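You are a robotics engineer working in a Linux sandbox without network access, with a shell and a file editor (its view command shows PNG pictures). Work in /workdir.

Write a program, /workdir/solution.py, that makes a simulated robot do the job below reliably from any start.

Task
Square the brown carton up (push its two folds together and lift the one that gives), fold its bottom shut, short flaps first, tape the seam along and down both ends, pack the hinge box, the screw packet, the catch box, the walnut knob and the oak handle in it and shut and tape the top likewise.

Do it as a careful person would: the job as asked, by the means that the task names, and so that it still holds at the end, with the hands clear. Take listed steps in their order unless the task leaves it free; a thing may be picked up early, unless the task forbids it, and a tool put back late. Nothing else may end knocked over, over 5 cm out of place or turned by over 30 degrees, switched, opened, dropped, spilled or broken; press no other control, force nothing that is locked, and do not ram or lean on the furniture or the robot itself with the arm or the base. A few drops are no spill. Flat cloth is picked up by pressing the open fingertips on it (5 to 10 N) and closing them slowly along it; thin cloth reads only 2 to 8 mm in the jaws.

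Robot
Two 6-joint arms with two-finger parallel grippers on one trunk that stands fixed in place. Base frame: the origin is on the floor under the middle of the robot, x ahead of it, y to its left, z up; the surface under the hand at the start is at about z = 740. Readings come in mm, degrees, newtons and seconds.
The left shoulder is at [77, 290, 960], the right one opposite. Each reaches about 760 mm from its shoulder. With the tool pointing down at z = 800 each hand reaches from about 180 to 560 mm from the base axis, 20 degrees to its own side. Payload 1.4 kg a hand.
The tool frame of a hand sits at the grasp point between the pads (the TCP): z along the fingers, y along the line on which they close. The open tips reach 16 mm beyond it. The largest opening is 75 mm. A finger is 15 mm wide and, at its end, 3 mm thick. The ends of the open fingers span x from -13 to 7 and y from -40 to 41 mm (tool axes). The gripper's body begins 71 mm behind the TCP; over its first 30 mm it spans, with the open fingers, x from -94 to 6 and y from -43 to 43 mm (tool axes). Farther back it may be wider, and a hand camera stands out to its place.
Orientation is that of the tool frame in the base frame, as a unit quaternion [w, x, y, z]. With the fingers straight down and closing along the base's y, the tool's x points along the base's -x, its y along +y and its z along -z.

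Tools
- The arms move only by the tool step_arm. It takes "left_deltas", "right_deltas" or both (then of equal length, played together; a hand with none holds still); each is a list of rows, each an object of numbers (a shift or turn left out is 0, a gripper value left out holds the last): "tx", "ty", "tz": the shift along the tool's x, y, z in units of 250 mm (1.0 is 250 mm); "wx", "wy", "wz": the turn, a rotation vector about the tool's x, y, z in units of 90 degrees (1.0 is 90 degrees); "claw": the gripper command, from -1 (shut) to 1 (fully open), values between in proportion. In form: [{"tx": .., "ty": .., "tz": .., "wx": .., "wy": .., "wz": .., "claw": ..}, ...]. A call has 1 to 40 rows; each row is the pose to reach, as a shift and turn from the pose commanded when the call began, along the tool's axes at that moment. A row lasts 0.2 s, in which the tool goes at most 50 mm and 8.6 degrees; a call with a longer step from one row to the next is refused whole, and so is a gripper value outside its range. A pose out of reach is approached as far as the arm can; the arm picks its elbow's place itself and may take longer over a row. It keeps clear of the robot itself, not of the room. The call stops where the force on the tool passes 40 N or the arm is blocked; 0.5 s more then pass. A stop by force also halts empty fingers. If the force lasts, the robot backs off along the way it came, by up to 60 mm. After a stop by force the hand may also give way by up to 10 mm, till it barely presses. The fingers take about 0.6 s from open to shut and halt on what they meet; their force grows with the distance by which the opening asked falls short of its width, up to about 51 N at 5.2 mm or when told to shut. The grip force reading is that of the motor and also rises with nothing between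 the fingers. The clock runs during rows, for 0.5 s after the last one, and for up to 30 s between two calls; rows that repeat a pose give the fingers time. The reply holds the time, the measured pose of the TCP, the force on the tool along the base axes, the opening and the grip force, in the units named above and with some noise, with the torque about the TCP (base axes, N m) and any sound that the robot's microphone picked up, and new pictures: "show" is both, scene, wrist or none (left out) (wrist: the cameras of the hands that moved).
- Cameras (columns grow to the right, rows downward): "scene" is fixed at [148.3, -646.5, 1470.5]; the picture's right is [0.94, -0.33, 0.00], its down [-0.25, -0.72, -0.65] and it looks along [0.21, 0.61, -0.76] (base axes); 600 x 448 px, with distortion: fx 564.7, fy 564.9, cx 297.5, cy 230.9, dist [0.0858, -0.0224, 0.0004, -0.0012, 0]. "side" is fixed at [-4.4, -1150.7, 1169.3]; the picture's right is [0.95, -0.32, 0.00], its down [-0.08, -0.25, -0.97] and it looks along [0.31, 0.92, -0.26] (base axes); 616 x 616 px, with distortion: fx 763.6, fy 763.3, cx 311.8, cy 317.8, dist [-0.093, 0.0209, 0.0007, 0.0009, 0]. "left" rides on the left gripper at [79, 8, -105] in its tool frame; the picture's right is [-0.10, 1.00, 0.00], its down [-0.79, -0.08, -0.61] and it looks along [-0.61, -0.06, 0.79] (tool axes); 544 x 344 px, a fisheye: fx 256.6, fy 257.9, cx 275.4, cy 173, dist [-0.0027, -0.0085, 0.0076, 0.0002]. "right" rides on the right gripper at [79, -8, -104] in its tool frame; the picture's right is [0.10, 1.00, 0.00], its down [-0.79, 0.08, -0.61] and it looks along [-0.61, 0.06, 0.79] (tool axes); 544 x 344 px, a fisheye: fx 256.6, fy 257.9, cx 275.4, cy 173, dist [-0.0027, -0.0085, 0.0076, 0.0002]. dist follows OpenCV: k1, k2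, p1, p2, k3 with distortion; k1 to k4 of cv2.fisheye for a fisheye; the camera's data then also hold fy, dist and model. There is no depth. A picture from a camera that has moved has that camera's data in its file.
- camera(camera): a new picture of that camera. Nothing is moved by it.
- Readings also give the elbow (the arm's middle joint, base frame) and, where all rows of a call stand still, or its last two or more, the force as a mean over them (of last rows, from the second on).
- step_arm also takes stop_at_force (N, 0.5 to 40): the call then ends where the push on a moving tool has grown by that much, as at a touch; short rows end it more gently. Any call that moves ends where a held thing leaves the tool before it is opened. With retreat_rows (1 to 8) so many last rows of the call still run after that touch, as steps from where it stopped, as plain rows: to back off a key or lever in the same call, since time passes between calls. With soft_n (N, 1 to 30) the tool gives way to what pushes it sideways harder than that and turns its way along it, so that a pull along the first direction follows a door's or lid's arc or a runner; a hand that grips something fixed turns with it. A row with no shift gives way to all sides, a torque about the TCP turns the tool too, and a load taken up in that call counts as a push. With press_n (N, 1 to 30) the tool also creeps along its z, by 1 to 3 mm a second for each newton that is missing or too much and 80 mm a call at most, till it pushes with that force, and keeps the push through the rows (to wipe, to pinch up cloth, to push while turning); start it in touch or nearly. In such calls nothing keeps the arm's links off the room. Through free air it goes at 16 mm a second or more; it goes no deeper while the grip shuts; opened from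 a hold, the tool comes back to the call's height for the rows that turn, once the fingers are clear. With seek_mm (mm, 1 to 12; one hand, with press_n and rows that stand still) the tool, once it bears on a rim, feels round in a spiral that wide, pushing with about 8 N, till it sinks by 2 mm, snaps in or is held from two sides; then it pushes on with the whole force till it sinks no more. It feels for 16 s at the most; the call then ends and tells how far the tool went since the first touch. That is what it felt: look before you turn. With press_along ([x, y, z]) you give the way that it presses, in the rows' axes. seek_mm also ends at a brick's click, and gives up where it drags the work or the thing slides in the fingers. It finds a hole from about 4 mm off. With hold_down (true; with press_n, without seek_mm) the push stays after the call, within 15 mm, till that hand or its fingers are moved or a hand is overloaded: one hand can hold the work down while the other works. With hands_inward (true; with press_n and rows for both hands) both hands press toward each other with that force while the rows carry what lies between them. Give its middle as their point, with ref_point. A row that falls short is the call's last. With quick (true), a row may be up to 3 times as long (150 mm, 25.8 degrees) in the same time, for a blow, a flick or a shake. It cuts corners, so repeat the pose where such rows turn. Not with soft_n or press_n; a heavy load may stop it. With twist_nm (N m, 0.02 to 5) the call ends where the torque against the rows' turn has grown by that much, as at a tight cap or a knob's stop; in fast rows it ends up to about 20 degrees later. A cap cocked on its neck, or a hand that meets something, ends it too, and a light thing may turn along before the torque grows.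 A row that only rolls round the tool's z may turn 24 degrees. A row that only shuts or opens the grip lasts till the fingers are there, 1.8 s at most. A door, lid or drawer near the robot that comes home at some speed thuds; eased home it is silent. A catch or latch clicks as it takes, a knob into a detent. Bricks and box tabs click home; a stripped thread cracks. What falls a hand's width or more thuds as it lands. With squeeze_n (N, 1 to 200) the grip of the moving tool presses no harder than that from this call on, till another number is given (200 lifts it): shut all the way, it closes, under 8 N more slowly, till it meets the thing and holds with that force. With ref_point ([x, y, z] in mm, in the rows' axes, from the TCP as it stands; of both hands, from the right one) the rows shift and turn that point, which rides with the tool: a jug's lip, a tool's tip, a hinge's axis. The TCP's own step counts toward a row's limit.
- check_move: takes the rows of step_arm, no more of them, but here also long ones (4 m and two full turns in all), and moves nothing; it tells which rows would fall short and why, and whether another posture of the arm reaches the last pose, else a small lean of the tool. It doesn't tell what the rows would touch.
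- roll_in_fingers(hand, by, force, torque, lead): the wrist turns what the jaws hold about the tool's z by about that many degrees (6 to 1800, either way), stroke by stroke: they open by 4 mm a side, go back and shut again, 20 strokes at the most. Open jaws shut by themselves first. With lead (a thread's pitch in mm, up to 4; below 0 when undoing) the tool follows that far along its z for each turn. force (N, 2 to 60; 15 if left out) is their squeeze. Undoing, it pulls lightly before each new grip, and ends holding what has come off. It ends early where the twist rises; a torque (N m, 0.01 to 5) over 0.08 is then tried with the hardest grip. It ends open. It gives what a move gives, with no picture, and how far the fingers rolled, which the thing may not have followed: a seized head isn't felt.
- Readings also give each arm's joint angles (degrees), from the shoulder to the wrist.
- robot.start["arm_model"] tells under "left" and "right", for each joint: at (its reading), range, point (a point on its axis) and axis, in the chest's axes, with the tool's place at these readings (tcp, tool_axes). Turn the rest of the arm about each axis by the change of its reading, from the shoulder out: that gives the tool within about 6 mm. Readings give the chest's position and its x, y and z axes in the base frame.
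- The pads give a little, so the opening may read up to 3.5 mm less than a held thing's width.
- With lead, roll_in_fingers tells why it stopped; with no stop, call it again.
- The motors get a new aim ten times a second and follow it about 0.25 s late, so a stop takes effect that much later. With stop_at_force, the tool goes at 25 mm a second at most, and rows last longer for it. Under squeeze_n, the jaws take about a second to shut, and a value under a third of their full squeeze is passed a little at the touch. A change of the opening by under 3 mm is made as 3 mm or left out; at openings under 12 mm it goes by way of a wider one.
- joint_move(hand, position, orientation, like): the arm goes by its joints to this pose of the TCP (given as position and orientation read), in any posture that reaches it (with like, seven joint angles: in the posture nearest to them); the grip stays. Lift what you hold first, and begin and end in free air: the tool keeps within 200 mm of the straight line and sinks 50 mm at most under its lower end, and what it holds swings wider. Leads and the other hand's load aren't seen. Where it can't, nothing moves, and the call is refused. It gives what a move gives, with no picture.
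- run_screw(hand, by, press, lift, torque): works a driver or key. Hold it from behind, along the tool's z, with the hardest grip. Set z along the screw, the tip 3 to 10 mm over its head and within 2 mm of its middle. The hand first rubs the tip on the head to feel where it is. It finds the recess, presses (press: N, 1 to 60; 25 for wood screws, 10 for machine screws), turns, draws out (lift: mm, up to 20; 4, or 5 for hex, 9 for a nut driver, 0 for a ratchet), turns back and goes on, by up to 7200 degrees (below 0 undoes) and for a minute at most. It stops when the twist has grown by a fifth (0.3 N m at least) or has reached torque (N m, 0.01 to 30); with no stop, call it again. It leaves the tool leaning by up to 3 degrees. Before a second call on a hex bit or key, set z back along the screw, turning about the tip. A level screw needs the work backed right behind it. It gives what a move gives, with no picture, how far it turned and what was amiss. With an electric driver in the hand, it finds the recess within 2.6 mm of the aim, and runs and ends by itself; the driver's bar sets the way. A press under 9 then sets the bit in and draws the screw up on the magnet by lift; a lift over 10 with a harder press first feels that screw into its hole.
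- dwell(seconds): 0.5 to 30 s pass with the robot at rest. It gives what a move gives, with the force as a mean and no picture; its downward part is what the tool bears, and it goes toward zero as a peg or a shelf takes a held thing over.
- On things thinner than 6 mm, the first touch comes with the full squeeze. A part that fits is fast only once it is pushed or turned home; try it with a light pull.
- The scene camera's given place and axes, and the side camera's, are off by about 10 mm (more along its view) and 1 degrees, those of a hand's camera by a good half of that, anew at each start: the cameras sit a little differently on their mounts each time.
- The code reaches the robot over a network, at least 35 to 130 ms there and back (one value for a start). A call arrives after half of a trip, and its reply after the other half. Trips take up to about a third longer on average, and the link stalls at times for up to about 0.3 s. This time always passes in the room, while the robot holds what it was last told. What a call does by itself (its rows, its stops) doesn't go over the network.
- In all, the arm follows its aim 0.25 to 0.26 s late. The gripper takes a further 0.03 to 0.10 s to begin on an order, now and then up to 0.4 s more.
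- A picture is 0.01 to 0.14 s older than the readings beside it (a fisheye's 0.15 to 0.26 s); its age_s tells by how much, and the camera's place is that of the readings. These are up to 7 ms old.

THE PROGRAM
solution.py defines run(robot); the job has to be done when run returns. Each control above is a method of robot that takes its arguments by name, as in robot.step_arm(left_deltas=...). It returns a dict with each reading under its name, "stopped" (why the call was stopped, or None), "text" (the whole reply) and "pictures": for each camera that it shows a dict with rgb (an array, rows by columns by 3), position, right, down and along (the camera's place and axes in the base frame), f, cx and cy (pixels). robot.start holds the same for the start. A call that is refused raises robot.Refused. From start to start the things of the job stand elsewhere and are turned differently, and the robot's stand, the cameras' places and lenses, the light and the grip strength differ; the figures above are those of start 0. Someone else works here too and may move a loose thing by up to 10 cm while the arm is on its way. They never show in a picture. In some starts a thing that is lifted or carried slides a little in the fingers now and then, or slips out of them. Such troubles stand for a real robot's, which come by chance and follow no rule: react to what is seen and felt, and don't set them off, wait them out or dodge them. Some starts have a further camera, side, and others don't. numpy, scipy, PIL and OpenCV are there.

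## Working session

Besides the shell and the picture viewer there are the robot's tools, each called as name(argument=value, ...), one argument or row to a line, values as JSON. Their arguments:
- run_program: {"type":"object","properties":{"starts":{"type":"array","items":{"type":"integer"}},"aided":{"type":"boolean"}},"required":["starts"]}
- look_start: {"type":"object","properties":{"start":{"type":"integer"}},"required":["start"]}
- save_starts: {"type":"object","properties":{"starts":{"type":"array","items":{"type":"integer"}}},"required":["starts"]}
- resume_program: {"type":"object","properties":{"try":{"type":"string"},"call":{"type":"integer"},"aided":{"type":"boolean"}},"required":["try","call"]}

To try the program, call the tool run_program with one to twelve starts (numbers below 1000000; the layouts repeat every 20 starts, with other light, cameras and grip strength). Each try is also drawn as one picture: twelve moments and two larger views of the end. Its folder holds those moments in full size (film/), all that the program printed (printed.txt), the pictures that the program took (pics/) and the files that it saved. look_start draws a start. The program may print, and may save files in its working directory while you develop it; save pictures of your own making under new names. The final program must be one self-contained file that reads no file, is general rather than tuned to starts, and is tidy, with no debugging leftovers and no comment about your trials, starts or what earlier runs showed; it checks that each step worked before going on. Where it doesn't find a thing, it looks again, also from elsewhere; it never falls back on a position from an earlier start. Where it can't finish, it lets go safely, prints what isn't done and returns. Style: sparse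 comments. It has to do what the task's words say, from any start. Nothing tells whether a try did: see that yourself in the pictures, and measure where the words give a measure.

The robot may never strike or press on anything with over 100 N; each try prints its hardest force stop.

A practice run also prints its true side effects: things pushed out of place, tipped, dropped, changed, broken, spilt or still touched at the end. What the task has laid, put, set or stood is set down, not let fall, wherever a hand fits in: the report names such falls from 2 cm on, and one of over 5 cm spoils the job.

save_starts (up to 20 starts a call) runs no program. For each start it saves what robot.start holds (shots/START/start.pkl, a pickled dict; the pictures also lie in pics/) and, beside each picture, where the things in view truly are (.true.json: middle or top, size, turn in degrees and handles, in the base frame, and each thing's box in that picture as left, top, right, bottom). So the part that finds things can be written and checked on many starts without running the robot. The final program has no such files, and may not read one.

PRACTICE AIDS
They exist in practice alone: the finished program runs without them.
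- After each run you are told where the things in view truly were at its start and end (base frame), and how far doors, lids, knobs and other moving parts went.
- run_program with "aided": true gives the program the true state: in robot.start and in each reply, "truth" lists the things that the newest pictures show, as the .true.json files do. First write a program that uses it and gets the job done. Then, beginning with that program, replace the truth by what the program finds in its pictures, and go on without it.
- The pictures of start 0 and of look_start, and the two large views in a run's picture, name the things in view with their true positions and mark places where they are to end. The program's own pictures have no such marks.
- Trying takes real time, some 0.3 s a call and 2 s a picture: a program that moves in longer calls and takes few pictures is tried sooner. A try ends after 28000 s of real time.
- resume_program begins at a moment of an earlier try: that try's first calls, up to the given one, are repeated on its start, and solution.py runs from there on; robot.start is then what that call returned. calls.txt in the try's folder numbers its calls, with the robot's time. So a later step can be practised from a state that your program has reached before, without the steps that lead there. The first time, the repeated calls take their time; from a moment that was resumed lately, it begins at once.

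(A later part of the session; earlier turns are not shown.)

run_program(
  starts=[180,181,182,185,186,170,171,172,173,175,179,187],
)

```text
start 180: the program ran to its end; ended at 1132 s after 481 calls; force stops 0; side effects: none; picture: runs/129_start180/film.png
truly, at the start (base frame, mm): brown carton middle [326.0, -127.0, 742.0], turned -79.0 degrees; hinge box middle [421.0, 144.0, 761.0], turned -81.0 degrees; brown carton inside top [284.0, -135.0, 808.0], turned -79.0 degrees; screw packet middle [331.0, 116.0, 763.0], turned -70.0 degrees; catch box middle [307.0, 216.0, 759.0], turned -77.0 degrees; walnut knob middle [395.0, 251.0, 765.0], turned -165.0 degrees; oak handle middle [327.0, 321.0, 760.0], turned -159.0 degrees; brown carton left bottom flap middle [244.0, -112.0, 748.0], turned to 0.0 degrees (shut 90.0, open 0.0); brown carton left wall middle [320.0, -97.0, 748.0], turned to 2.0 degrees (shut 90.0, open 0.0); brown carton front bottom flap middle [246.0, -142.0, 742.0], turned to 0.0 degrees (shut 90.0, open 0.0); fittings board middle [354.0, 220.0, 744.0], turned -165.0 degrees; brown carton left top flap middle [396.0, -83.0, 748.0], turned to 0.0 degrees (shut 90.0, open 0.0); brown carton front top flap middle [406.0, -112.0, 742.0], turned to 0.0 degrees (shut 90.0, open 0.0); brown carton back bottom flap middle [269.0, -270.0, 750.0], turned to 0.0 degrees (shut 90.0, open 0.0); brown carton back wall middle [349.0, -255.0, 750.0], turned to 178.0 degrees (shut 90.0, open 0.0); brown carton right bottom flap middle [279.0, -299.0, 744.0], turned to -0.0 degrees (shut 90.0, open 0.0)
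truly, at the end (base frame, mm): brown carton middle [459.0, -75.0, 790.0], turned -49.0 degrees; hinge box middle [441.0, -179.0, 760.0], turned 41.0 degrees; brown carton inside top [408.0, -119.0, 748.0], turned -49.0 degrees; screw packet middle [421.0, -120.0, 759.0], turned 41.0 degrees; catch box middle [353.0, -94.0, 758.0], turned 38.0 degrees; walnut knob middle [386.0, -163.0, 761.0], turned -125.0 degrees; oak handle middle [388.0, -108.0, 759.0], turned -140.0 degrees; fittings board middle [354.0, 220.0, 744.0], turned -165.0 degrees; blue tape gun middle [330.0, -480.0, 769.0], turned -9.0 degrees; brown carton left wall middle [347.0, -49.0, 790.0], turned to 87.0 degrees (shut 90.0, open 0.0); brown carton left top flap middle [370.0, -72.0, 831.0], turned to 95.4 degrees (shut 90.0, open 0.0); brown carton front top flap middle [434.0, -97.0, 838.0], turned to 90.5 degrees (shut 90.0, open 0.0); brown carton left bottom flap middle [370.0, -73.0, 746.0], turned to 89.9 degrees (shut 90.0, open 0.0); brown carton back wall middle [362.0, -168.0, 790.0], turned to 93.0 degrees (shut 90.0, open 0.0); brown carton back top flap middle [387.0, -146.0, 838.0], turned to 90.4 degrees (shut 90.0, open 0.0)
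truly, parts that move: brown carton left bottom flap turns from 90 (shut) to 0 (open) degrees: 0 at the start, 0 to 168.4 on the way, 89.9 at the end; brown carton left wall turns from 90 (shut) to 0 (open) degrees: 2 at the start, 2 to 135 on the way, 87 at the end; brown carton front bottom flap turns from 90 (shut) to 0 (open) degrees: 0 at the start, -1.5 to 90.7 on the way, 90.2 at the end; brown carton left top flap turns from 90 (shut) to 0 (open) degrees: 0 at the start, -3.9 to 158.5 on the way, 95.4 at the end; brown carton front top flap turns from 90 (shut) to 0 (open) degrees: 0 at the start, -14.3 to 90.5 on the way, 90.5 at the end; brown carton back bottom flap turns from 90 (shut) to 0 (open) degrees: 0 at the start, -20.2 to 90.8 on the way, 90.2 at the end; brown carton back wall turns from 90 (shut) to 0 (open) degrees: 178 at the start, 45 to 178 on the way, 93 at the end; brown carton right bottom flap turns from 90 (shut) to 0 (open) degrees: -0 at the start, -0 to 168.9 on the way, 89.9 at the end
Trying to pack the screw packet: the screw packet is not under the hand.
The carton is packed and taped.

start 181: the program ran to its end; ended at 1037 s after 427 calls; force stops 0; side effects: none; picture: runs/129_start181/film.png
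truly, at the start (base frame, mm): brown carton middle [423.0, -116.0, 742.0], turned -93.0 degrees; hinge box middle [612.0, 183.0, 761.0], turned -51.0 degrees; brown carton inside top [381.0, -114.0, 808.0], turned -93.0 degrees; screw packet middle [549.0, 113.0, 763.0], turned -40.0 degrees; catch box middle [477.0, 187.0, 759.0], turned -47.0 degrees; walnut knob middle [535.0, 262.0, 765.0], turned -135.0 degrees; oak handle middle [441.0, 288.0, 760.0], turned -129.0 degrees; brown carton left bottom flap middle [347.0, -82.0, 748.0], turned to 0.0 degrees (shut 90.0, open 0.0); brown carton front bottom flap middle [342.0, -112.0, 742.0], turned to 0.0 degrees (shut 90.0, open 0.0); brown carton left wall middle [424.0, -86.0, 748.0], turned to 2.0 degrees (shut 90.0, open 0.0); brown carton back bottom flap middle [335.0, -241.0, 750.0], turned to 0.0 degrees (shut 90.0, open 0.0); brown carton back wall middle [417.0, -245.0, 750.0], turned to 178.0 degrees (shut 90.0, open 0.0); brown carton right bottom flap middle [338.0, -272.0, 744.0], turned to -0.0 degrees (shut 90.0, open 0.0); brown carton left top flap middle [502.0, -89.0, 748.0], turned to 0.0 degrees (shut 90.0, open 0.0); brown carton front top flap middle [504.0, -120.0, 742.0], turned to 0.0 degrees (shut 90.0, open 0.0); brown carton right wall middle [415.0, -276.0, 744.0], turned to 2.0 degrees (shut 90.0, open 0.0)
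truly, at the end (base frame, mm): brown carton middle [435.0, -80.0, 790.0], turned -50.0 degrees; hinge box middle [417.0, -182.0, 760.0], turned 37.0 degrees; brown carton inside top [384.0, -123.0, 748.0], turned -50.0 degrees; screw packet middle [404.0, -127.0, 761.0], turned 37.0 degrees; catch box middle [332.0, -97.0, 758.0], turned 38.0 degrees; walnut knob middle [364.0, -166.0, 761.0], turned -98.0 degrees; oak handle middle [370.0, -113.0, 758.0], turned -142.0 degrees; fittings board middle [515.0, 214.0, 744.0], turned -135.0 degrees; brown carton left wall middle [324.0, -51.0, 790.0], turned to 87.0 degrees (shut 90.0, open 0.0); brown carton left top flap middle [346.0, -75.0, 830.0], turned to 97.8 degrees (shut 90.0, open 0.0); blue tape gun middle [447.0, -571.0, 769.0], turned 22.0 degrees; brown carton front top flap middle [410.0, -101.0, 838.0], turned to 90.6 degrees (shut 90.0, open 0.0); brown carton left bottom flap middle [346.0, -76.0, 746.0], turned to 89.8 degrees (shut 90.0, open 0.0); brown carton back wall middle [337.0, -171.0, 790.0], turned to 93.0 degrees (shut 90.0, open 0.0); brown carton back top flap middle [362.0, -150.0, 838.0], turned to 90.4 degrees (shut 90.0, open 0.0); brown carton right top flap middle [426.0, -175.0, 832.0], turned to 93.0 degrees (shut 90.0, open 0.0)
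truly, parts that move: brown carton left bottom flap turns from 90 (shut) to 0 (open) degrees: 0 at the start, 0 to 166.4 on the way, 89.8 at the end; brown carton front bottom flap turns from 90 (shut) to 0 (open) degrees: 0 at the start, -1.5 to 90.7 on the way, 90.2 at the end; brown carton left wall turns from 90 (shut) to 0 (open) degrees: 2 at the start, 2 to 135 on the way, 87 at the end; brown carton back bottom flap turns from 90 (shut) to 0 (open) degrees: 0 at the start, -22.4 to 90.8 on the way, 90.2 at the end; brown carton back wall turns from 90 (shut) to 0 (open) degrees: 178 at the start, 45 to 178 on the way, 93 at the end; brown carton right bottom flap turns from 90 (shut) to 0 (open) degrees: -0 at the start, -0 to 169.2 on the way, 89.8 at the end; brown carton left top flap turns from 90 (shut) to 0 (open) degrees: 0 at the start, -4.4 to 162.5 on the way, 97.8 at the end; brown carton front top flap turns from 90 (shut) to 0 (open) degrees: 0 at the start, -13 to 90.6 on the way, 90.6 at the end
The carton is packed and taped.

start 182: the program ran to its end; ended at 1887 s after 721 calls; force stops 0; side effects: none; picture: runs/129_start182/film.png
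truly, at the start (base frame, mm): brown carton middle [403.0, -121.0, 742.0], turned -77.0 degrees; hinge box middle [443.0, 331.0, 761.0], turned 74.0 degrees; brown carton inside top [362.0, -131.0, 808.0], turned -77.0 degrees; screw packet middle [536.0, 320.0, 763.0], turned 85.0 degrees; catch box middle [516.0, 219.0, 759.0], turned 78.0 degrees; walnut knob middle [421.0, 223.0, 765.0], turned -10.0 degrees; oak handle middle [454.0, 131.0, 760.0], turned -4.0 degrees; brown carton left bottom flap middle [320.0, -109.0, 748.0], turned to 0.0 degrees (shut 90.0, open 0.0); brown carton front bottom flap middle [323.0, -139.0, 742.0], turned to 0.0 degrees (shut 90.0, open 0.0); brown carton left wall middle [396.0, -92.0, 748.0], turned to 2.0 degrees (shut 90.0, open 0.0); fittings board middle [472.0, 235.0, 744.0], turned -10.0 degrees; brown carton back bottom flap middle [353.0, -266.0, 750.0], turned to 0.0 degrees (shut 90.0, open 0.0); brown carton left top flap middle [471.0, -74.0, 748.0], turned to 0.0 degrees (shut 90.0, open 0.0); brown carton front top flap middle [482.0, -103.0, 742.0], turned to 0.0 degrees (shut 90.0, open 0.0); brown carton back wall middle [432.0, -248.0, 750.0], turned to 178.0 degrees (shut 90.0, open 0.0); brown carton right bottom flap middle [363.0, -294.0, 744.0], turned to -0.0 degrees (shut 90.0, open 0.0)
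truly, at the end (base frame, mm): brown carton middle [470.0, -51.0, 790.0], turned -44.0 degrees; hinge box middle [466.0, -155.0, 760.0], turned 44.0 degrees; brown carton inside top [424.0, -98.0, 748.0], turned -44.0 degrees; screw packet middle [443.0, -97.0, 759.0], turned 48.0 degrees; catch box middle [372.0, -75.0, 758.0], turned 48.0 degrees; walnut knob middle [415.0, -136.0, 761.0], turned 49.0 degrees; oak handle middle [406.0, -93.0, 756.0], turned 51.0 degrees; fittings board middle [472.0, 235.0, 744.0], turned -10.0 degrees; brown carton left wall middle [357.0, -33.0, 790.0], turned to 87.0 degrees (shut 90.0, open 0.0); brown carton left top flap middle [382.0, -55.0, 831.0], turned to 94.8 degrees (shut 90.0, open 0.0); brown carton front top flap middle [447.0, -74.0, 838.0], turned to 90.5 degrees (shut 90.0, open 0.0); brown carton left bottom flap middle [382.0, -55.0, 746.0], turned to 89.8 degrees (shut 90.0, open 0.0); brown carton back top flap middle [405.0, -127.0, 838.0], turned to 90.4 degrees (shut 90.0, open 0.0); blue tape gun middle [518.0, -546.0, 769.0], turned -2.0 degrees; brown carton front bottom flap middle [447.0, -74.0, 742.0], turned to 90.1 degrees (shut 90.0, open 0.0)
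truly, parts that move: brown carton left bottom flap turns from 90 (shut) to 0 (open) degrees: 0 at the start, 0 to 166.6 on the way, 89.8 at the end; brown carton front bottom flap turns from 90 (shut) to 0 (open) degrees: 0 at the start, -0.8 to 90.8 on the way, 90.1 at the end; brown carton left wall turns from 90 (shut) to 0 (open) degrees: 2 at the start, 2 to 135 on the way, 87 at the end; brown carton back bottom flap turns from 90 (shut) to 0 (open) degrees: 0 at the start, -13 to 92.6 on the way, 90.2 at the end; brown carton left top flap turns from 90 (shut) to 0 (open) degrees: 0 at the start, -2.6 to 158.3 on the way, 94.8 at the end; brown carton front top flap turns from 90 (shut) to 0 (open) degrees: 0 at the start, -9.4 to 90.5 on the way, 90.5 at the end; brown carton back wall turns from 90 (shut) to 0 (open) degrees: 178 at the start, 45 to 178 on the way, 93 at the end; brown carton right bottom flap turns from 90 (shut) to 0 (open) degrees: -0 at the start, -0 to 168 on the way, 89.8 at the end
Trying to turn the bottom up: a move ended early: out of reach.
Trying to tape the bottom: what the right hand held slipped out.
Trying to pack the hinge box: what the left hand held slipped out.
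Trying to pack the hinge box: the hinge box is not under the hand.
Trying to pack the catch box: the catch box is not under the hand.
Trying to pack the walnut knob: the walnut knob is not under the hand.
The carton is packed and taped.

start 185: the program ran to its end; ended at 1279 s after 511 calls; force stops 0; side effects: none; picture: runs/129_start185/film.png
truly, at the start (base frame, mm): brown carton middle [418.0, -114.0, 742.0], turned -79.0 degrees; hinge box middle [352.0, 194.0, 761.0], turned -130.0 degrees; brown carton inside top [377.0, -123.0, 808.0], turned -79.0 degrees; screw packet middle [272.0, 243.0, 763.0], turned -119.0 degrees; catch box middle [332.0, 327.0, 759.0], turned -126.0 degrees; walnut knob middle [416.0, 284.0, 765.0], turned 146.0 degrees; oak handle middle [425.0, 381.0, 760.0], turned 152.0 degrees; brown carton left bottom flap middle [336.0, -100.0, 748.0], turned to 0.0 degrees (shut 90.0, open 0.0); brown carton front bottom flap middle [339.0, -130.0, 742.0], turned to 0.0 degrees (shut 90.0, open 0.0); brown carton left wall middle [412.0, -85.0, 748.0], turned to 2.0 degrees (shut 90.0, open 0.0); fittings board middle [365.0, 295.0, 744.0], turned 146.0 degrees; brown carton back bottom flap middle [364.0, -258.0, 750.0], turned to 0.0 degrees (shut 90.0, open 0.0); brown carton left top flap middle [488.0, -69.0, 748.0], turned to 0.0 degrees (shut 90.0, open 0.0); brown carton front top flap middle [498.0, -98.0, 742.0], turned to 0.0 degrees (shut 90.0, open 0.0); brown carton back wall middle [444.0, -242.0, 750.0], turned to 178.0 degrees (shut 90.0, open 0.0); brown carton right bottom flap middle [374.0, -287.0, 744.0], turned to -0.0 degrees (shut 90.0, open 0.0)
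truly, at the end (base frame, mm): brown carton middle [468.0, -56.0, 790.0], turned -43.0 degrees; hinge box middle [457.0, -163.0, 760.0], turned -134.0 degrees; brown carton inside top [422.0, -105.0, 748.0], turned -43.0 degrees; screw packet middle [440.0, -102.0, 759.0], turned -134.0 degrees; catch box middle [362.0, -84.0, 758.0], turned -131.0 degrees; walnut knob middle [398.0, -147.0, 761.0], turned 150.0 degrees; oak handle middle [405.0, -95.0, 756.0], turned -130.0 degrees; fittings board middle [365.0, 295.0, 744.0], turned 146.0 degrees; brown carton left wall middle [352.0, -40.0, 790.0], turned to 89.0 degrees (shut 90.0, open 0.0); brown carton left top flap middle [377.0, -62.0, 830.0], turned to 96.8 degrees (shut 90.0, open 0.0); brown carton front top flap middle [445.0, -81.0, 838.0], turned to 90.8 degrees (shut 90.0, open 0.0); brown carton left bottom flap middle [377.0, -62.0, 746.0], turned to 90.0 degrees (shut 90.0, open 0.0); brown carton back top flap middle [401.0, -131.0, 838.0], turned to 90.6 degrees (shut 90.0, open 0.0); blue tape gun middle [524.0, -452.0, 769.0], turned 8.0 degrees; brown carton front bottom flap middle [445.0, -81.0, 742.0], turned to 90.3 degrees (shut 90.0, open 0.0)
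truly, parts that move: brown carton left bottom flap turns from 90 (shut) to 0 (open) degrees: 0 at the start, 0 to 166.2 on the way, 90 at the end; brown carton front bottom flap turns from 90 (shut) to 0 (open) degrees: 0 at the start, -0.6 to 91.1 on the way, 90.3 at the end; brown carton left wall turns from 90 (shut) to 0 (open) degrees: 2 at the start, 2 to 135 on the way, 89 at the end; brown carton back bottom flap turns from 90 (shut) to 0 (open) degrees: 0 at the start, -12.1 to 91.2 on the way, 90.3 at the end; brown carton left top flap turns from 90 (shut) to 0 (open) degrees: 0 at the start, -3.6 to 159.4 on the way, 96.8 at the end; brown carton front top flap turns from 90 (shut) to 0 (open) degrees: 0 at the start, -11.4 to 90.8 on the way, 90.8 at the end; brown carton back wall turns from 90 (shut) to 0 (open) degrees: 178 at the start, 45 to 178 on the way, 91 at the end; brown carton right bottom flap turns from 90 (shut) to 0 (open) degrees: -0 at the start, -0 to 169.2 on the way, 90 at the end
Trying to pack the screw packet: the screw packet is not under the hand.
Trying to pack the catch box: what the left hand held slipped out.
The carton is packed and taped.

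start 186: the program ran to its end; ended at 1232 s after 515 calls; force stops 0; side effects: none; picture: runs/129_start186/film.png
truly, at the start (base frame, mm): brown carton middle [455.0, -164.0, 742.0], turned -58.0 degrees; hinge box middle [527.0, 140.0, 761.0], turned -55.0 degrees; brown carton inside top [419.0, -186.0, 808.0], turned -58.0 degrees; screw packet middle [460.0, 74.0, 763.0], turned -44.0 degrees; catch box middle [393.0, 153.0, 759.0], turned -51.0 degrees; walnut knob middle [456.0, 224.0, 765.0], turned -139.0 degrees; oak handle middle [364.0, 256.0, 760.0], turned -133.0 degrees; brown carton left bottom flap middle [373.0, -180.0, 748.0], turned to 0.0 degrees (shut 90.0, open 0.0); brown carton front bottom flap middle [386.0, -207.0, 742.0], turned to 0.0 degrees (shut 90.0, open 0.0); brown carton left wall middle [439.0, -138.0, 748.0], turned to 2.0 degrees (shut 90.0, open 0.0); fittings board middle [433.0, 177.0, 744.0], turned -139.0 degrees; brown carton left top flap middle [505.0, -97.0, 748.0], turned to 0.0 degrees (shut 90.0, open 0.0); brown carton back bottom flap middle [455.0, -317.0, 750.0], turned to 0.0 degrees (shut 90.0, open 0.0); brown carton front top flap middle [524.0, -121.0, 742.0], turned to 0.0 degrees (shut 90.0, open 0.0); brown carton back wall middle [524.0, -274.0, 750.0], turned to 178.0 degrees (shut 90.0, open 0.0); brown carton right bottom flap middle [474.0, -341.0, 744.0], turned to -0.0 degrees (shut 90.0, open 0.0)
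truly, at the end (base frame, mm): brown carton middle [448.0, -61.0, 790.0], turned -42.0 degrees; hinge box middle [439.0, -159.0, 760.0], turned 47.0 degrees; brown carton inside top [403.0, -110.0, 748.0], turned -42.0 degrees; screw packet middle [418.0, -106.0, 759.0], turned 47.0 degrees; catch box middle [343.0, -89.0, 758.0], turned 48.0 degrees; walnut knob middle [383.0, -147.0, 761.0], turned -71.0 degrees; oak handle middle [381.0, -99.0, 758.0], turned -133.0 degrees; fittings board middle [433.0, 177.0, 744.0], turned -139.0 degrees; brown carton left wall middle [331.0, -44.0, 790.0], turned to 91.2 degrees (shut 90.0, open 0.0); brown carton left top flap middle [355.0, -67.0, 831.0], turned to 95.8 degrees (shut 90.0, open 0.0); blue tape gun middle [474.0, -486.0, 769.0], turned 22.0 degrees; brown carton front top flap middle [426.0, -85.0, 838.0], turned to 90.6 degrees (shut 90.0, open 0.0); brown carton left bottom flap middle [355.0, -67.0, 746.0], turned to 89.9 degrees (shut 90.0, open 0.0); brown carton back top flap middle [379.0, -133.0, 838.0], turned to 90.7 degrees (shut 90.0, open 0.0); brown carton back wall middle [356.0, -158.0, 790.0], turned to 88.8 degrees (shut 90.0, open 0.0); brown carton front bottom flap middle [426.0, -85.0, 742.0], turned to 90.2 degrees (shut 90.0, open 0.0)
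truly, parts that move: brown carton left bottom flap turns from 90 (shut) to 0 (open) degrees: 0 at the start, 0 to 166.8 on the way, 89.9 at the end; brown carton front bottom flap turns from 90 (shut) to 0 (open) degrees: 0 at the start, -1.3 to 91.1 on the way, 90.2 at the end; brown carton left wall turns from 90 (shut) to 0 (open) degrees: 2 at the start, 2 to 135 on the way, 91.2 at the end; brown carton left top flap turns from 90 (shut) to 0 (open) degrees: 0 at the start, -3.4 to 159.2 on the way, 95.8 at the end; brown carton back bottom flap turns from 90 (shut) to 0 (open) degrees: 0 at the start, -12.4 to 91 on the way, 90.2 at the end; brown carton front top flap turns from 90 (shut) to 0 (open) degrees: 0 at the start, -10.8 to 90.6 on the way, 90.6 at the end; brown carton back wall turns from 90 (shut) to 0 (open) degrees: 178 at the start, 45 to 178 on the way, 88.8 at the end; brown carton right bottom flap turns from 90 (shut) to 0 (open) degrees: -0 at the start, -0 to 169.6 on the way, 89.9 at the end
The carton is packed and taped.

start 170: the program ran to its end; ended at 1152 s after 471 calls; force stops 0; side effects: none; picture: runs/129_start170/film.png
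truly, at the start (base frame, mm): brown carton middle [390.0, -185.0, 742.0], turned -111.0 degrees; hinge box middle [609.0, 149.0, 761.0], turned -39.0 degrees; brown carton inside top [350.0, -169.0, 808.0], turned -111.0 degrees; screw packet middle [562.0, 67.0, 763.0], turned -28.0 degrees; catch box middle [476.0, 125.0, 759.0], turned -35.0 degrees; walnut knob middle [517.0, 210.0, 765.0], turned -123.0 degrees; oak handle middle [420.0, 216.0, 760.0], turned -117.0 degrees; brown carton front bottom flap middle [314.0, -155.0, 742.0], turned to 0.0 degrees (shut 90.0, open 0.0); brown carton left wall middle [401.0, -157.0, 748.0], turned to 2.0 degrees (shut 90.0, open 0.0); brown carton left bottom flap middle [329.0, -128.0, 748.0], turned to 0.0 degrees (shut 90.0, open 0.0); brown carton back wall middle [342.0, -306.0, 750.0], turned to 178.0 degrees (shut 90.0, open 0.0); brown carton back bottom flap middle [266.0, -276.0, 750.0], turned to 0.0 degrees (shut 90.0, open 0.0); brown carton right bottom flap middle [259.0, -305.0, 744.0], turned to -0.0 degrees (shut 90.0, open 0.0); brown carton right wall middle [331.0, -334.0, 744.0], turned to 2.0 degrees (shut 90.0, open 0.0); brown carton left top flap middle [473.0, -185.0, 748.0], turned to 0.0 degrees (shut 90.0, open 0.0); brown carton front top flap middle [465.0, -214.0, 742.0], turned to 0.0 degrees (shut 90.0, open 0.0)
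truly, at the end (base frame, mm): brown carton middle [456.0, -39.0, 790.0], turned -44.0 degrees; hinge box middle [451.0, -140.0, 760.0], turned 47.0 degrees; brown carton inside top [410.0, -87.0, 748.0], turned -44.0 degrees; screw packet middle [431.0, -86.0, 761.0], turned 47.0 degrees; catch box middle [355.0, -64.0, 758.0], turned 47.0 degrees; walnut knob middle [396.0, -127.0, 761.0], turned -59.0 degrees; oak handle middle [391.0, -78.0, 758.0], turned -133.0 degrees; fittings board middle [508.0, 159.0, 744.0], turned -123.0 degrees; brown carton left wall middle [341.0, -22.0, 790.0], turned to 88.2 degrees (shut 90.0, open 0.0); brown carton left top flap middle [365.0, -44.0, 831.0], turned to 94.8 degrees (shut 90.0, open 0.0); blue tape gun middle [458.0, -601.0, 769.0], turned 0.0 degrees; brown carton front top flap middle [433.0, -63.0, 838.0], turned to 90.6 degrees (shut 90.0, open 0.0); brown carton left bottom flap middle [366.0, -44.0, 746.0], turned to 89.8 degrees (shut 90.0, open 0.0); brown carton back top flap middle [389.0, -114.0, 838.0], turned to 90.4 degrees (shut 90.0, open 0.0); brown carton front bottom flap middle [433.0, -63.0, 742.0], turned to 90.2 degrees (shut 90.0, open 0.0)
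truly, parts that move: brown carton front bottom flap turns from 90 (shut) to 0 (open) degrees: 0 at the start, -1.5 to 90.9 on the way, 90.2 at the end; brown carton left wall turns from 90 (shut) to 0 (open) degrees: 2 at the start, 2 to 135 on the way, 88.2 at the end; brown carton left bottom flap turns from 90 (shut) to 0 (open) degrees: 0 at the start, 0 to 165.9 on the way, 89.8 at the end; brown carton back wall turns from 90 (shut) to 0 (open) degrees: 178 at the start, 45 to 178 on the way, 91.8 at the end; brown carton back bottom flap turns from 90 (shut) to 0 (open) degrees: 0 at the start, -12.8 to 90.9 on the way, 90.2 at the end; brown carton right bottom flap turns from 90 (shut) to 0 (open) degrees: -0 at the start, -0 to 167.4 on the way, 89.8 at the end; brown carton right wall turns from 90 (shut) to 0 (open) degrees: 2 at the start, 2 to 135 on the way, 88.2 at the end; brown carton left top flap turns from 90 (shut) to 0 (open) degrees: 0 at the start, -2.8 to 156.8 on the way, 94.8 at the end
Trying to pack the screw packet: the screw packet is not under the hand.
The carton is packed and taped.

start 171: the program ran to its end; ended at 1125 s after 473 calls; force stops 0; side effects: none; picture: runs/129_start171/film.png
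truly, at the start (base frame, mm): brown carton middle [404.0, -106.0, 742.0], turned -79.0 degrees; hinge box middle [568.0, 172.0, 761.0], turned -55.0 degrees; brown carton inside top [363.0, -114.0, 808.0], turned -79.0 degrees; screw packet middle [500.0, 107.0, 763.0], turned -44.0 degrees; catch box middle [434.0, 186.0, 759.0], turned -51.0 degrees; walnut knob middle [498.0, 257.0, 765.0], turned -139.0 degrees; oak handle middle [406.0, 290.0, 760.0], turned -133.0 degrees; brown carton left bottom flap middle [323.0, -91.0, 748.0], turned to 0.0 degrees (shut 90.0, open 0.0); brown carton front bottom flap middle [325.0, -121.0, 742.0], turned to 0.0 degrees (shut 90.0, open 0.0); brown carton left wall middle [399.0, -76.0, 748.0], turned to 2.0 degrees (shut 90.0, open 0.0); brown carton back bottom flap middle [350.0, -249.0, 750.0], turned to 0.0 degrees (shut 90.0, open 0.0); brown carton back wall middle [429.0, -233.0, 750.0], turned to 178.0 degrees (shut 90.0, open 0.0); brown carton left top flap middle [475.0, -61.0, 748.0], turned to 0.0 degrees (shut 90.0, open 0.0); brown carton right bottom flap middle [359.0, -278.0, 744.0], turned to -0.0 degrees (shut 90.0, open 0.0); brown carton front top flap middle [484.0, -90.0, 742.0], turned to 0.0 degrees (shut 90.0, open 0.0); fittings board middle [474.0, 210.0, 744.0], turned -139.0 degrees
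truly, at the end (base frame, mm): brown carton middle [435.0, -76.0, 790.0], turned -45.0 degrees; hinge box middle [425.0, -175.0, 760.0], turned 45.0 degrees; brown carton inside top [388.0, -123.0, 748.0], turned -45.0 degrees; screw packet middle [409.0, -122.0, 761.0], turned 48.0 degrees; catch box middle [331.0, -100.0, 758.0], turned 45.0 degrees; walnut knob middle [374.0, -163.0, 761.0], turned -93.0 degrees; oak handle middle [370.0, -115.0, 758.0], turned -131.0 degrees; fittings board middle [474.0, 210.0, 744.0], turned -139.0 degrees; brown carton left wall middle [321.0, -57.0, 790.0], turned to 88.2 degrees (shut 90.0, open 0.0); brown carton left top flap middle [345.0, -79.0, 830.0], turned to 96.5 degrees (shut 90.0, open 0.0); brown carton front top flap middle [412.0, -99.0, 838.0], turned to 90.7 degrees (shut 90.0, open 0.0); brown carton left bottom flap middle [345.0, -79.0, 746.0], turned to 89.9 degrees (shut 90.0, open 0.0); brown carton back wall middle [344.0, -174.0, 790.0], turned to 91.8 degrees (shut 90.0, open 0.0); brown carton back top flap middle [367.0, -150.0, 838.0], turned to 90.5 degrees (shut 90.0, open 0.0); blue tape gun middle [514.0, -576.0, 769.0], turned -15.0 degrees
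truly, parts that move: brown carton left bottom flap turns from 90 (shut) to 0 (open) degrees: 0 at the start, 0 to 166.9 on the way, 89.9 at the end; brown carton front bottom flap turns from 90 (shut) to 0 (open) degrees: 0 at the start, 0 to 90.9 on the way, 90.2 at the end; brown carton left wall turns from 90 (shut) to 0 (open) degrees: 2 at the start, 2 to 135 on the way, 88.2 at the end; brown carton back bottom flap turns from 90 (shut) to 0 (open) degrees: 0 at the start, -13.3 to 91 on the way, 90.2 at the end; brown carton back wall turns from 90 (shut) to 0 (open) degrees: 178 at the start, 45 to 178 on the way, 91.8 at the end; brown carton left top flap turns from 90 (shut) to 0 (open) degrees: 0 at the start, -3 to 159.6 on the way, 96.5 at the end; brown carton right bottom flap turns from 90 (shut) to 0 (open) degrees: -0 at the start, -0 to 169.1 on the way, 89.8 at the end; brown carton front top flap turns from 90 (shut) to 0 (open) degrees: 0 at the start, -11.2 to 90.7 on the way, 90.7 at the end
Trying to pack the hinge box: the hinge box is not under the hand.
The carton is packed and taped.

start 172: the program ran to its end; ended at 1101 s after 465 calls; force stops 0; side effects: none; picture: runs/129_start172/film.png
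truly, at the start (base frame, mm): brown carton middle [394.0, -131.0, 742.0], turned -106.0 degrees; hinge box middle [438.0, 201.0, 761.0], turned 162.0 degrees; brown carton inside top [354.0, -119.0, 808.0], turned -106.0 degrees; screw packet middle [453.0, 294.0, 763.0], turned 173.0 degrees; catch box middle [553.0, 270.0, 759.0], turned 166.0 degrees; walnut knob middle [545.0, 176.0, 765.0], turned 78.0 degrees; oak handle middle [638.0, 205.0, 760.0], turned 84.0 degrees; brown carton left bottom flap middle [329.0, -80.0, 748.0], turned to 0.0 degrees (shut 90.0, open 0.0); brown carton front bottom flap middle [316.0, -108.0, 742.0], turned to 0.0 degrees (shut 90.0, open 0.0); brown carton left wall middle [403.0, -102.0, 748.0], turned to 2.0 degrees (shut 90.0, open 0.0); brown carton back bottom flap middle [279.0, -232.0, 750.0], turned to 0.0 degrees (shut 90.0, open 0.0); brown carton back wall middle [357.0, -255.0, 750.0], turned to 178.0 degrees (shut 90.0, open 0.0); brown carton right bottom flap middle [275.0, -262.0, 744.0], turned to -0.0 degrees (shut 90.0, open 0.0); brown carton left top flap middle [477.0, -124.0, 748.0], turned to 0.0 degrees (shut 90.0, open 0.0); brown carton right wall middle [349.0, -284.0, 744.0], turned to 2.0 degrees (shut 90.0, open 0.0); brown carton front top flap middle [472.0, -154.0, 742.0], turned to 0.0 degrees (shut 90.0, open 0.0)
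truly, at the end (base frame, mm): brown carton middle [469.0, -64.0, 790.0], turned -44.0 degrees; hinge box middle [462.0, -167.0, 760.0], turned -135.0 degrees; brown carton inside top [423.0, -112.0, 748.0], turned -44.0 degrees; screw packet middle [441.0, -113.0, 761.0], turned -134.0 degrees; catch box middle [369.0, -90.0, 758.0], turned -132.0 degrees; walnut knob middle [405.0, -157.0, 761.0], turned 108.0 degrees; oak handle middle [402.0, -107.0, 756.0], turned -131.0 degrees; fittings board middle [535.0, 227.0, 744.0], turned 78.0 degrees; blue tape gun middle [454.0, -481.0, 769.0], turned 17.0 degrees; brown carton left wall middle [354.0, -46.0, 790.0], turned to 88.5 degrees (shut 90.0, open 0.0); brown carton left top flap middle [379.0, -68.0, 830.0], turned to 97.1 degrees (shut 90.0, open 0.0); brown carton front top flap middle [446.0, -88.0, 838.0], turned to 90.7 degrees (shut 90.0, open 0.0); brown carton left bottom flap middle [379.0, -68.0, 746.0], turned to 89.9 degrees (shut 90.0, open 0.0); brown carton back wall middle [379.0, -162.0, 790.0], turned to 91.5 degrees (shut 90.0, open 0.0); brown carton back top flap middle [402.0, -138.0, 838.0], turned to 90.5 degrees (shut 90.0, open 0.0)
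truly, parts that move: brown carton left bottom flap turns from 90 (shut) to 0 (open) degrees: 0 at the start, 0 to 166.7 on the way, 89.9 at the end; brown carton front bottom flap turns from 90 (shut) to 0 (open) degrees: 0 at the start, -0.1 to 90.9 on the way, 90.2 at the end; brown carton left wall turns from 90 (shut) to 0 (open) degrees: 2 at the start, 2 to 135 on the way, 88.5 at the end; brown carton back bottom flap turns from 90 (shut) to 0 (open) degrees: 0 at the start, -14.2 to 91 on the way, 90.2 at the end; brown carton back wall turns from 90 (shut) to 0 (open) degrees: 178 at the start, 45 to 178 on the way, 91.5 at the end; brown carton right bottom flap turns from 90 (shut) to 0 (open) degrees: -0 at the start, -0 to 167.9 on the way, 89.9 at the end; brown carton left top flap turns from 90 (shut) to 0 (open) degrees: 0 at the start, -4.1 to 159.8 on the way, 97.1 at the end; brown carton right wall turns from 90 (shut) to 0 (open) degrees: 2 at the start, 2 to 135 on the way, 88.5 at the end
Trying to turn the bottom up: a move ended early: out of reach.
The carton is packed and taped.

start 173: the program ran to its end; ended at 1174 s after 475 calls; force stops 0; side effects: none; picture: runs/129_start173/film.png
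truly, at the start (base frame, mm): hinge box middle [659.0, 245.0, 761.0], turned 10.0 degrees; brown carton inside top [436.0, -192.0, 808.0], turned -105.0 degrees; screw packet middle [689.0, 156.0, 763.0], turned 21.0 degrees; catch box middle [590.0, 130.0, 759.0], turned 14.0 degrees; walnut knob middle [553.0, 217.0, 765.0], turned -74.0 degrees; oak handle middle [484.0, 148.0, 760.0], turned -68.0 degrees; brown carton front bottom flap middle [398.0, -182.0, 742.0], turned to 0.0 degrees (shut 90.0, open 0.0); brown carton left bottom flap middle [410.0, -154.0, 748.0], turned to 0.0 degrees (shut 90.0, open 0.0); brown carton back bottom flap middle [365.0, -307.0, 750.0], turned to 0.0 degrees (shut 90.0, open 0.0); brown carton left wall middle [485.0, -174.0, 748.0], turned to 2.0 degrees (shut 90.0, open 0.0); brown carton right bottom flap middle [361.0, -338.0, 744.0], turned to -0.0 degrees (shut 90.0, open 0.0); brown carton back wall middle [443.0, -329.0, 750.0], turned to 178.0 degrees (shut 90.0, open 0.0); brown carton right wall middle [435.0, -358.0, 744.0], turned to 2.0 degrees (shut 90.0, open 0.0); brown carton left top flap middle [560.0, -194.0, 748.0], turned to 0.0 degrees (shut 90.0, open 0.0); brown carton front top flap middle [556.0, -224.0, 742.0], turned to 0.0 degrees (shut 90.0, open 0.0); brown carton back top flap middle [522.0, -350.0, 750.0], turned to 0.0 degrees (shut 90.0, open 0.0)
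truly, at the end (base frame, mm): brown carton middle [454.0, -58.0, 790.0], turned -45.0 degrees; hinge box middle [443.0, -169.0, 760.0], turned 42.0 degrees; brown carton inside top [407.0, -106.0, 748.0], turned -45.0 degrees; screw packet middle [425.0, -116.0, 761.0], turned 46.0 degrees; catch box middle [354.0, -89.0, 758.0], turned 47.0 degrees; walnut knob middle [392.0, -152.0, 762.0], turned -11.0 degrees; oak handle middle [392.0, -103.0, 756.0], turned 48.0 degrees; brown carton left wall middle [341.0, -40.0, 790.0], turned to 87.1 degrees (shut 90.0, open 0.0); brown carton left top flap middle [365.0, -62.0, 830.0], turned to 96.7 degrees (shut 90.0, open 0.0); fittings board middle [585.0, 176.0, 744.0], turned -74.0 degrees; brown carton front top flap middle [431.0, -82.0, 838.0], turned to 90.6 degrees (shut 90.0, open 0.0); brown carton left bottom flap middle [365.0, -62.0, 746.0], turned to 89.8 degrees (shut 90.0, open 0.0); brown carton back wall middle [365.0, -158.0, 790.0], turned to 92.9 degrees (shut 90.0, open 0.0); brown carton back top flap middle [388.0, -134.0, 838.0], turned to 90.4 degrees (shut 90.0, open 0.0)
truly, parts that move: brown carton front bottom flap turns from 90 (shut) to 0 (open) degrees: 0 at the start, -1.5 to 90.7 on the way, 90.1 at the end; brown carton left bottom flap turns from 90 (shut) to 0 (open) degrees: 0 at the start, 0 to 165.7 on the way, 89.8 at the end; brown carton back bottom flap turns from 90 (shut) to 0 (open) degrees: 0 at the start, -25.3 to 90.8 on the way, 90.1 at the end; brown carton left wall turns from 90 (shut) to 0 (open) degrees: 2 at the start, 2 to 135 on the way, 87.1 at the end; brown carton right bottom flap turns from 90 (shut) to 0 (open) degrees: -0 at the start, -0 to 168.5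 on the way, 89.8 at the end; brown carton back wall turns from 90 (shut) to 0 (open) degrees: 178 at the start, 45 to 178 on the way, 92.9 at the end; brown carton right wall turns from 90 (shut) to 0 (open) degrees: 2 at the start, 2 to 135 on the way, 87.1 at the end; brown carton left top flap turns from 90 (shut) to 0 (open) degrees: 0 at the start, -2.4 to 160.1 on the way, 96.7 at the end
The carton is packed and taped.

start 175: the program ran to its end; ended at 1087 s after 454 calls; force stops 0; side effects: none; picture: runs/129_start175/film.png
truly, at the start (base frame, mm): brown carton middle [399.0, -125.0, 742.0], turned -77.0 degrees; hinge box middle [341.0, 148.0, 761.0], turned 166.0 degrees; brown carton inside top [358.0, -135.0, 808.0], turned -77.0 degrees; screw packet middle [350.0, 242.0, 763.0], turned 177.0 degrees; catch box middle [451.0, 225.0, 759.0], turned 170.0 degrees; walnut knob middle [450.0, 130.0, 765.0], turned 82.0 degrees; oak handle middle [541.0, 166.0, 760.0], turned 88.0 degrees; brown carton left bottom flap middle [317.0, -113.0, 748.0], turned to 0.0 degrees (shut 90.0, open 0.0); brown carton front bottom flap middle [320.0, -144.0, 742.0], turned to 0.0 degrees (shut 90.0, open 0.0); brown carton left wall middle [392.0, -96.0, 748.0], turned to 2.0 degrees (shut 90.0, open 0.0); fittings board middle [437.0, 181.0, 744.0], turned 82.0 degrees; brown carton back bottom flap middle [349.0, -270.0, 750.0], turned to 0.0 degrees (shut 90.0, open 0.0); brown carton left top flap middle [467.0, -78.0, 748.0], turned to 0.0 degrees (shut 90.0, open 0.0); brown carton front top flap middle [478.0, -106.0, 742.0], turned to 0.0 degrees (shut 90.0, open 0.0); brown carton back wall middle [429.0, -251.0, 750.0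], turned to 178.0 degrees (shut 90.0, open 0.0); brown carton right bottom flap middle [360.0, -298.0, 744.0], turned to -0.0 degrees (shut 90.0, open 0.0)
truly, at the end (base frame, mm): brown carton middle [450.0, -54.0, 790.0], turned -44.0 degrees; hinge box middle [441.0, -158.0, 760.0], turned -135.0 degrees; brown carton inside top [403.0, -102.0, 748.0], turned -44.0 degrees; screw packet middle [422.0, -103.0, 760.0], turned -133.0 degrees; catch box middle [348.0, -79.0, 758.0], turned -134.0 degrees; walnut knob middle [388.0, -142.0, 761.0], turned 145.0 degrees; oak handle middle [387.0, -92.0, 758.0], turned -133.0 degrees; fittings board middle [437.0, 181.0, 744.0], turned 82.0 degrees; blue tape gun middle [414.0, -531.0, 769.0], turned -15.0 degrees; brown carton left wall middle [336.0, -37.0, 790.0], turned to 87.1 degrees (shut 90.0, open 0.0); brown carton left top flap middle [361.0, -59.0, 831.0], turned to 95.8 degrees (shut 90.0, open 0.0); brown carton front top flap middle [426.0, -78.0, 838.0], turned to 90.6 degrees (shut 90.0, open 0.0); brown carton left bottom flap middle [361.0, -59.0, 746.0], turned to 89.8 degrees (shut 90.0, open 0.0); brown carton back top flap middle [384.0, -131.0, 838.0], turned to 90.4 degrees (shut 90.0, open 0.0); brown carton back wall middle [361.0, -155.0, 790.0], turned to 92.9 degrees (shut 90.0, open 0.0); brown carton front bottom flap middle [426.0, -78.0, 742.0], turned to 90.1 degrees (shut 90.0, open 0.0)
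truly, parts that move: brown carton left bottom flap turns from 90 (shut) to 0 (open) degrees: 0 at the start, 0 to 166.3 on the way, 89.8 at the end; brown carton front bottom flap turns from 90 (shut) to 0 (open) degrees: 0 at the start, -1.5 to 90.7 on the way, 90.1 at the end; brown carton left wall turns from 90 (shut) to 0 (open) degrees: 2 at the start, 2 to 135 on the way, 87.1 at the end; brown carton back bottom flap turns from 90 (shut) to 0 (open) degrees: 0 at the start, -18.2 to 90.7 on the way, 90.1 at the end; brown carton left top flap turns from 90 (shut) to 0 (open) degrees: 0 at the start, -3.8 to 158.7 on the way, 95.8 at the end; brown carton front top flap turns from 90 (shut) to 0 (open) degrees: 0 at the start, -12.6 to 90.6 on the way, 90.6 at the end; brown carton back wall turns from 90 (shut) to 0 (open) degrees: 178 at the start, 45 to 178 on the way, 92.9 at the end; brown carton right bottom flap turns from 90 (shut) to 0 (open) degrees: -0 at the start, -0 to 167.4 on the way, 89.8 at the end
The carton is packed and taped.

start 179: the program ran to its end; ended at 1184 s after 485 calls; force stops 0; side effects: none; picture: runs/129_start179/film.png
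truly, at the start (base frame, mm): brown carton middle [367.0, -166.0, 742.0], turned -84.0 degrees; hinge box middle [389.0, 268.0, 761.0], turned 74.0 degrees; brown carton inside top [325.0, -171.0, 808.0], turned -84.0 degrees; screw packet middle [482.0, 256.0, 763.0], turned 85.0 degrees; catch box middle [463.0, 155.0, 759.0], turned 78.0 degrees; walnut knob middle [368.0, 159.0, 765.0], turned -10.0 degrees; oak handle middle [401.0, 68.0, 760.0], turned -4.0 degrees; brown carton left wall middle [364.0, -137.0, 748.0], turned to 2.0 degrees (shut 90.0, open 0.0); brown carton front bottom flap middle [286.0, -175.0, 742.0], turned to 0.0 degrees (shut 90.0, open 0.0); brown carton left bottom flap middle [287.0, -145.0, 748.0], turned to 0.0 degrees (shut 90.0, open 0.0); brown carton back wall middle [381.0, -296.0, 750.0], turned to 178.0 degrees (shut 90.0, open 0.0); brown carton back bottom flap middle [300.0, -305.0, 750.0], turned to 0.0 degrees (shut 90.0, open 0.0); fittings board middle [419.0, 171.0, 744.0], turned -10.0 degrees; brown carton left top flap middle [441.0, -128.0, 748.0], turned to 0.0 degrees (shut 90.0, open 0.0); brown carton front top flap middle [448.0, -158.0, 742.0], turned to 0.0 degrees (shut 90.0, open 0.0); brown carton right wall middle [384.0, -326.0, 744.0], turned to 2.0 degrees (shut 90.0, open 0.0)
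truly, at the end (base frame, mm): brown carton middle [431.0, -89.0, 790.0], turned -49.0 degrees; hinge box middle [416.0, -202.0, 760.0], turned 44.0 degrees; brown carton inside top [381.0, -133.0, 748.0], turned -49.0 degrees; screw packet middle [396.0, -135.0, 759.0], turned 48.0 degrees; catch box middle [329.0, -106.0, 758.0], turned -139.0 degrees; walnut knob middle [362.0, -175.0, 761.0], turned 50.0 degrees; oak handle middle [364.0, -123.0, 758.0], turned 48.0 degrees; fittings board middle [419.0, 171.0, 744.0], turned -10.0 degrees; brown carton left wall middle [319.0, -63.0, 790.0], turned to 87.0 degrees (shut 90.0, open 0.0); blue tape gun middle [446.0, -564.0, 769.0], turned -17.0 degrees; brown carton left top flap middle [342.0, -86.0, 831.0], turned to 96.2 degrees (shut 90.0, open 0.0); brown carton front top flap middle [406.0, -111.0, 838.0], turned to 90.6 degrees (shut 90.0, open 0.0); brown carton back wall middle [335.0, -182.0, 790.0], turned to 93.0 degrees (shut 90.0, open 0.0); brown carton back top flap middle [360.0, -160.0, 838.0], turned to 90.4 degrees (shut 90.0, open 0.0); brown carton left bottom flap middle [342.0, -87.0, 746.0], turned to 89.8 degrees (shut 90.0, open 0.0); brown carton right top flap middle [424.0, -184.0, 833.0], turned to 92.3 degrees (shut 90.0, open 0.0)
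truly, parts that move: brown carton left wall turns from 90 (shut) to 0 (open) degrees: 2 at the start, 2 to 135 on the way, 87 at the end; brown carton front bottom flap turns from 90 (shut) to 0 (open) degrees: 0 at the start, -1.5 to 90.7 on the way, 90.2 at the end; brown carton left bottom flap turns from 90 (shut) to 0 (open) degrees: 0 at the start, 0 to 166.7 on the way, 89.8 at the end; brown carton back wall turns from 90 (shut) to 0 (open) degrees: 178 at the start, 45 to 178 on the way, 93 at the end; brown carton back bottom flap turns from 90 (shut) to 0 (open) degrees: 0 at the start, -14.2 to 90.8 on the way, 90.2 at the end; brown carton left top flap turns from 90 (shut) to 0 (open) degrees: 0 at the start, -3.2 to 159 on the way, 96.2 at the end; brown carton front top flap turns from 90 (shut) to 0 (open) degrees: 0 at the start, -11.2 to 90.6 on the way, 90.6 at the end; brown carton right wall turns from 90 (shut) to 0 (open) degrees: 2 at the start, 2 to 135 on the way, 87 at the end
Trying to pack the oak handle: the oak handle is not under the hand.
The carton is packed and taped.

start 187: the program ran to its end; ended at 1291 s after 543 calls; force stops 0; side effects: none; picture: runs/129_start187/film.png
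truly, at the start (base frame, mm): hinge box middle [650.0, -2.0, 761.0], turned -41.0 degrees; brown carton inside top [331.0, -166.0, 808.0], turned -151.0 degrees; screw packet middle [600.0, -81.0, 763.0], turned -30.0 degrees; catch box middle [517.0, -20.0, 759.0], turned -37.0 degrees; walnut knob middle [562.0, 63.0, 765.0], turned -125.0 degrees; oak handle middle [465.0, 73.0, 760.0], turned -119.0 degrees; brown carton left top flap middle [415.0, -257.0, 748.0], turned to 0.0 degrees (shut 90.0, open 0.0); brown carton front top flap middle [390.0, -274.0, 742.0], turned to 0.0 degrees (shut 90.0, open 0.0); brown carton left wall middle [378.0, -189.0, 748.0], turned to 2.0 degrees (shut 90.0, open 0.0); brown carton back top flap middle [276.0, -337.0, 750.0], turned to 0.0 degrees (shut 90.0, open 0.0); brown carton back wall middle [237.0, -266.0, 750.0], turned to 178.0 degrees (shut 90.0, open 0.0); brown carton right top flap middle [248.0, -348.0, 744.0], turned to -0.0 degrees (shut 90.0, open 0.0); brown carton left bottom flap middle [340.0, -121.0, 748.0], turned to 0.0 degrees (shut 90.0, open 0.0); brown carton front bottom flap middle [312.0, -132.0, 742.0], turned to 0.0 degrees (shut 90.0, open 0.0); carton leaflet middle [551.0, -449.0, 873.0], turned -133.0 degrees; brown carton back bottom flap middle [198.0, -194.0, 750.0], turned to 0.0 degrees (shut 90.0, open 0.0)
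truly, at the end (base frame, mm): brown carton middle [431.0, -68.0, 790.0], turned -43.0 degrees; hinge box middle [429.0, -170.0, 760.0], turned 41.0 degrees; brown carton inside top [385.0, -117.0, 748.0], turned -43.0 degrees; screw packet middle [402.0, -123.0, 761.0], turned 49.0 degrees; catch box middle [328.0, -98.0, 758.0], turned 52.0 degrees; walnut knob middle [372.0, -159.0, 761.0], turned -55.0 degrees; oak handle middle [369.0, -106.0, 758.0], turned 49.0 degrees; blue tape gun middle [74.0, -523.0, 769.0], turned -23.0 degrees; brown carton left wall middle [316.0, -52.0, 790.0], turned to 88.1 degrees (shut 90.0, open 0.0); brown carton left top flap middle [341.0, -73.0, 830.0], turned to 97.7 degrees (shut 90.0, open 0.0); brown carton front top flap middle [408.0, -92.0, 838.0], turned to 90.7 degrees (shut 90.0, open 0.0); carton leaflet middle [553.0, -450.0, 873.0], turned -133.0 degrees; yellow duster middle [205.0, -844.0, 760.0], its own corners [[274.0, -855.0, 741.0], [249.0, -936.0, 743.0], [231.0, -809.0, 784.0], [204.0, -749.0, 741.0]], 20% lying open; brown carton left bottom flap middle [341.0, -74.0, 746.0], turned to 89.8 degrees (shut 90.0, open 0.0); brown carton back wall middle [343.0, -168.0, 790.0], turned to 91.9 degrees (shut 90.0, open 0.0); fittings board middle [550.0, 13.0, 744.0], turned -125.0 degrees
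truly, parts that move: brown carton left top flap turns from 90 (shut) to 0 (open) degrees: 0 at the start, -0.1 to 159 on the way, 97.7 at the end; brown carton front top flap turns from 90 (shut) to 0 (open) degrees: 0 at the start, -12.8 to 90.7 on the way, 90.7 at the end; brown carton left wall turns from 90 (shut) to 0 (open) degrees: 2 at the start, 2 to 135 on the way, 88.1 at the end; brown carton back top flap turns from 90 (shut) to 0 (open) degrees: 0 at the start, -3.2 to 90.6 on the way, 90.6 at the end; brown carton back wall turns from 90 (shut) to 0 (open) degrees: 178 at the start, 45 to 178 on the way, 91.9 at the end; brown carton right top flap turns from 90 (shut) to 0 (open) degrees: -0 at the start, -0.1 to 155.5 on the way, 94.7 at the end; brown carton left bottom flap turns from 90 (shut) to 0 (open) degrees: 0 at the start, 0 to 165 on the way, 89.8 at the end; brown carton front bottom flap turns from 90 (shut) to 0 (open) degrees: 0 at the start, -1.3 to 90.8 on the way, 90.2 at the end
Trying to pack the catch box: the catch box is not between the fingers.
The carton is packed and taped.
```

```bash
cd /workdir; ls runs/129_start182/film; python3 -c "
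import cv2,glob
for f in sorted(glob.glob('runs/129_start182/film/*.png'))[-3:]: print(f,cv2.imread(f).shape)"; ls runs/129_start182/pics | wc -l; cat runs/129_start182/pics/$(ls runs/129_start182/pics | grep left.json | tail -1) | tr -d ' \n' | cut -c1-600; du -sh runs; df -h . | tail -1
```

```text
00_0s.png
01_88s.png
02_274s.png
03_424s.png
04_620s.png
05_1011s.png
06_1117s.png
07_1344s.png
08_1489s.png
09_1616s.png
10_1830s.png
11_1887s.png
runs/129_start182/film/09_1616s.png (400, 640, 3)
runs/129_start182/film/10_1830s.png (400, 640, 3)
runs/129_start182/film/11_1887s.png (400, 640, 3)
458
{"position":[245.9,101.7,952.3],"right":[0.7866,0.6152,0.0534],"down":[0.1304,-0.2499,0.9594],"along":[0.6035,-0.7478,-0.2767],"f":256.6,"cx":275.4,"cy":173.0,"fy":257.9,"dist":[-0.0027,-0.0085,0.0076,0.0002],"model":"fisheye","age_s":0.186}
15G	runs
/dev/vda        252G   18G   64G  22% /
```

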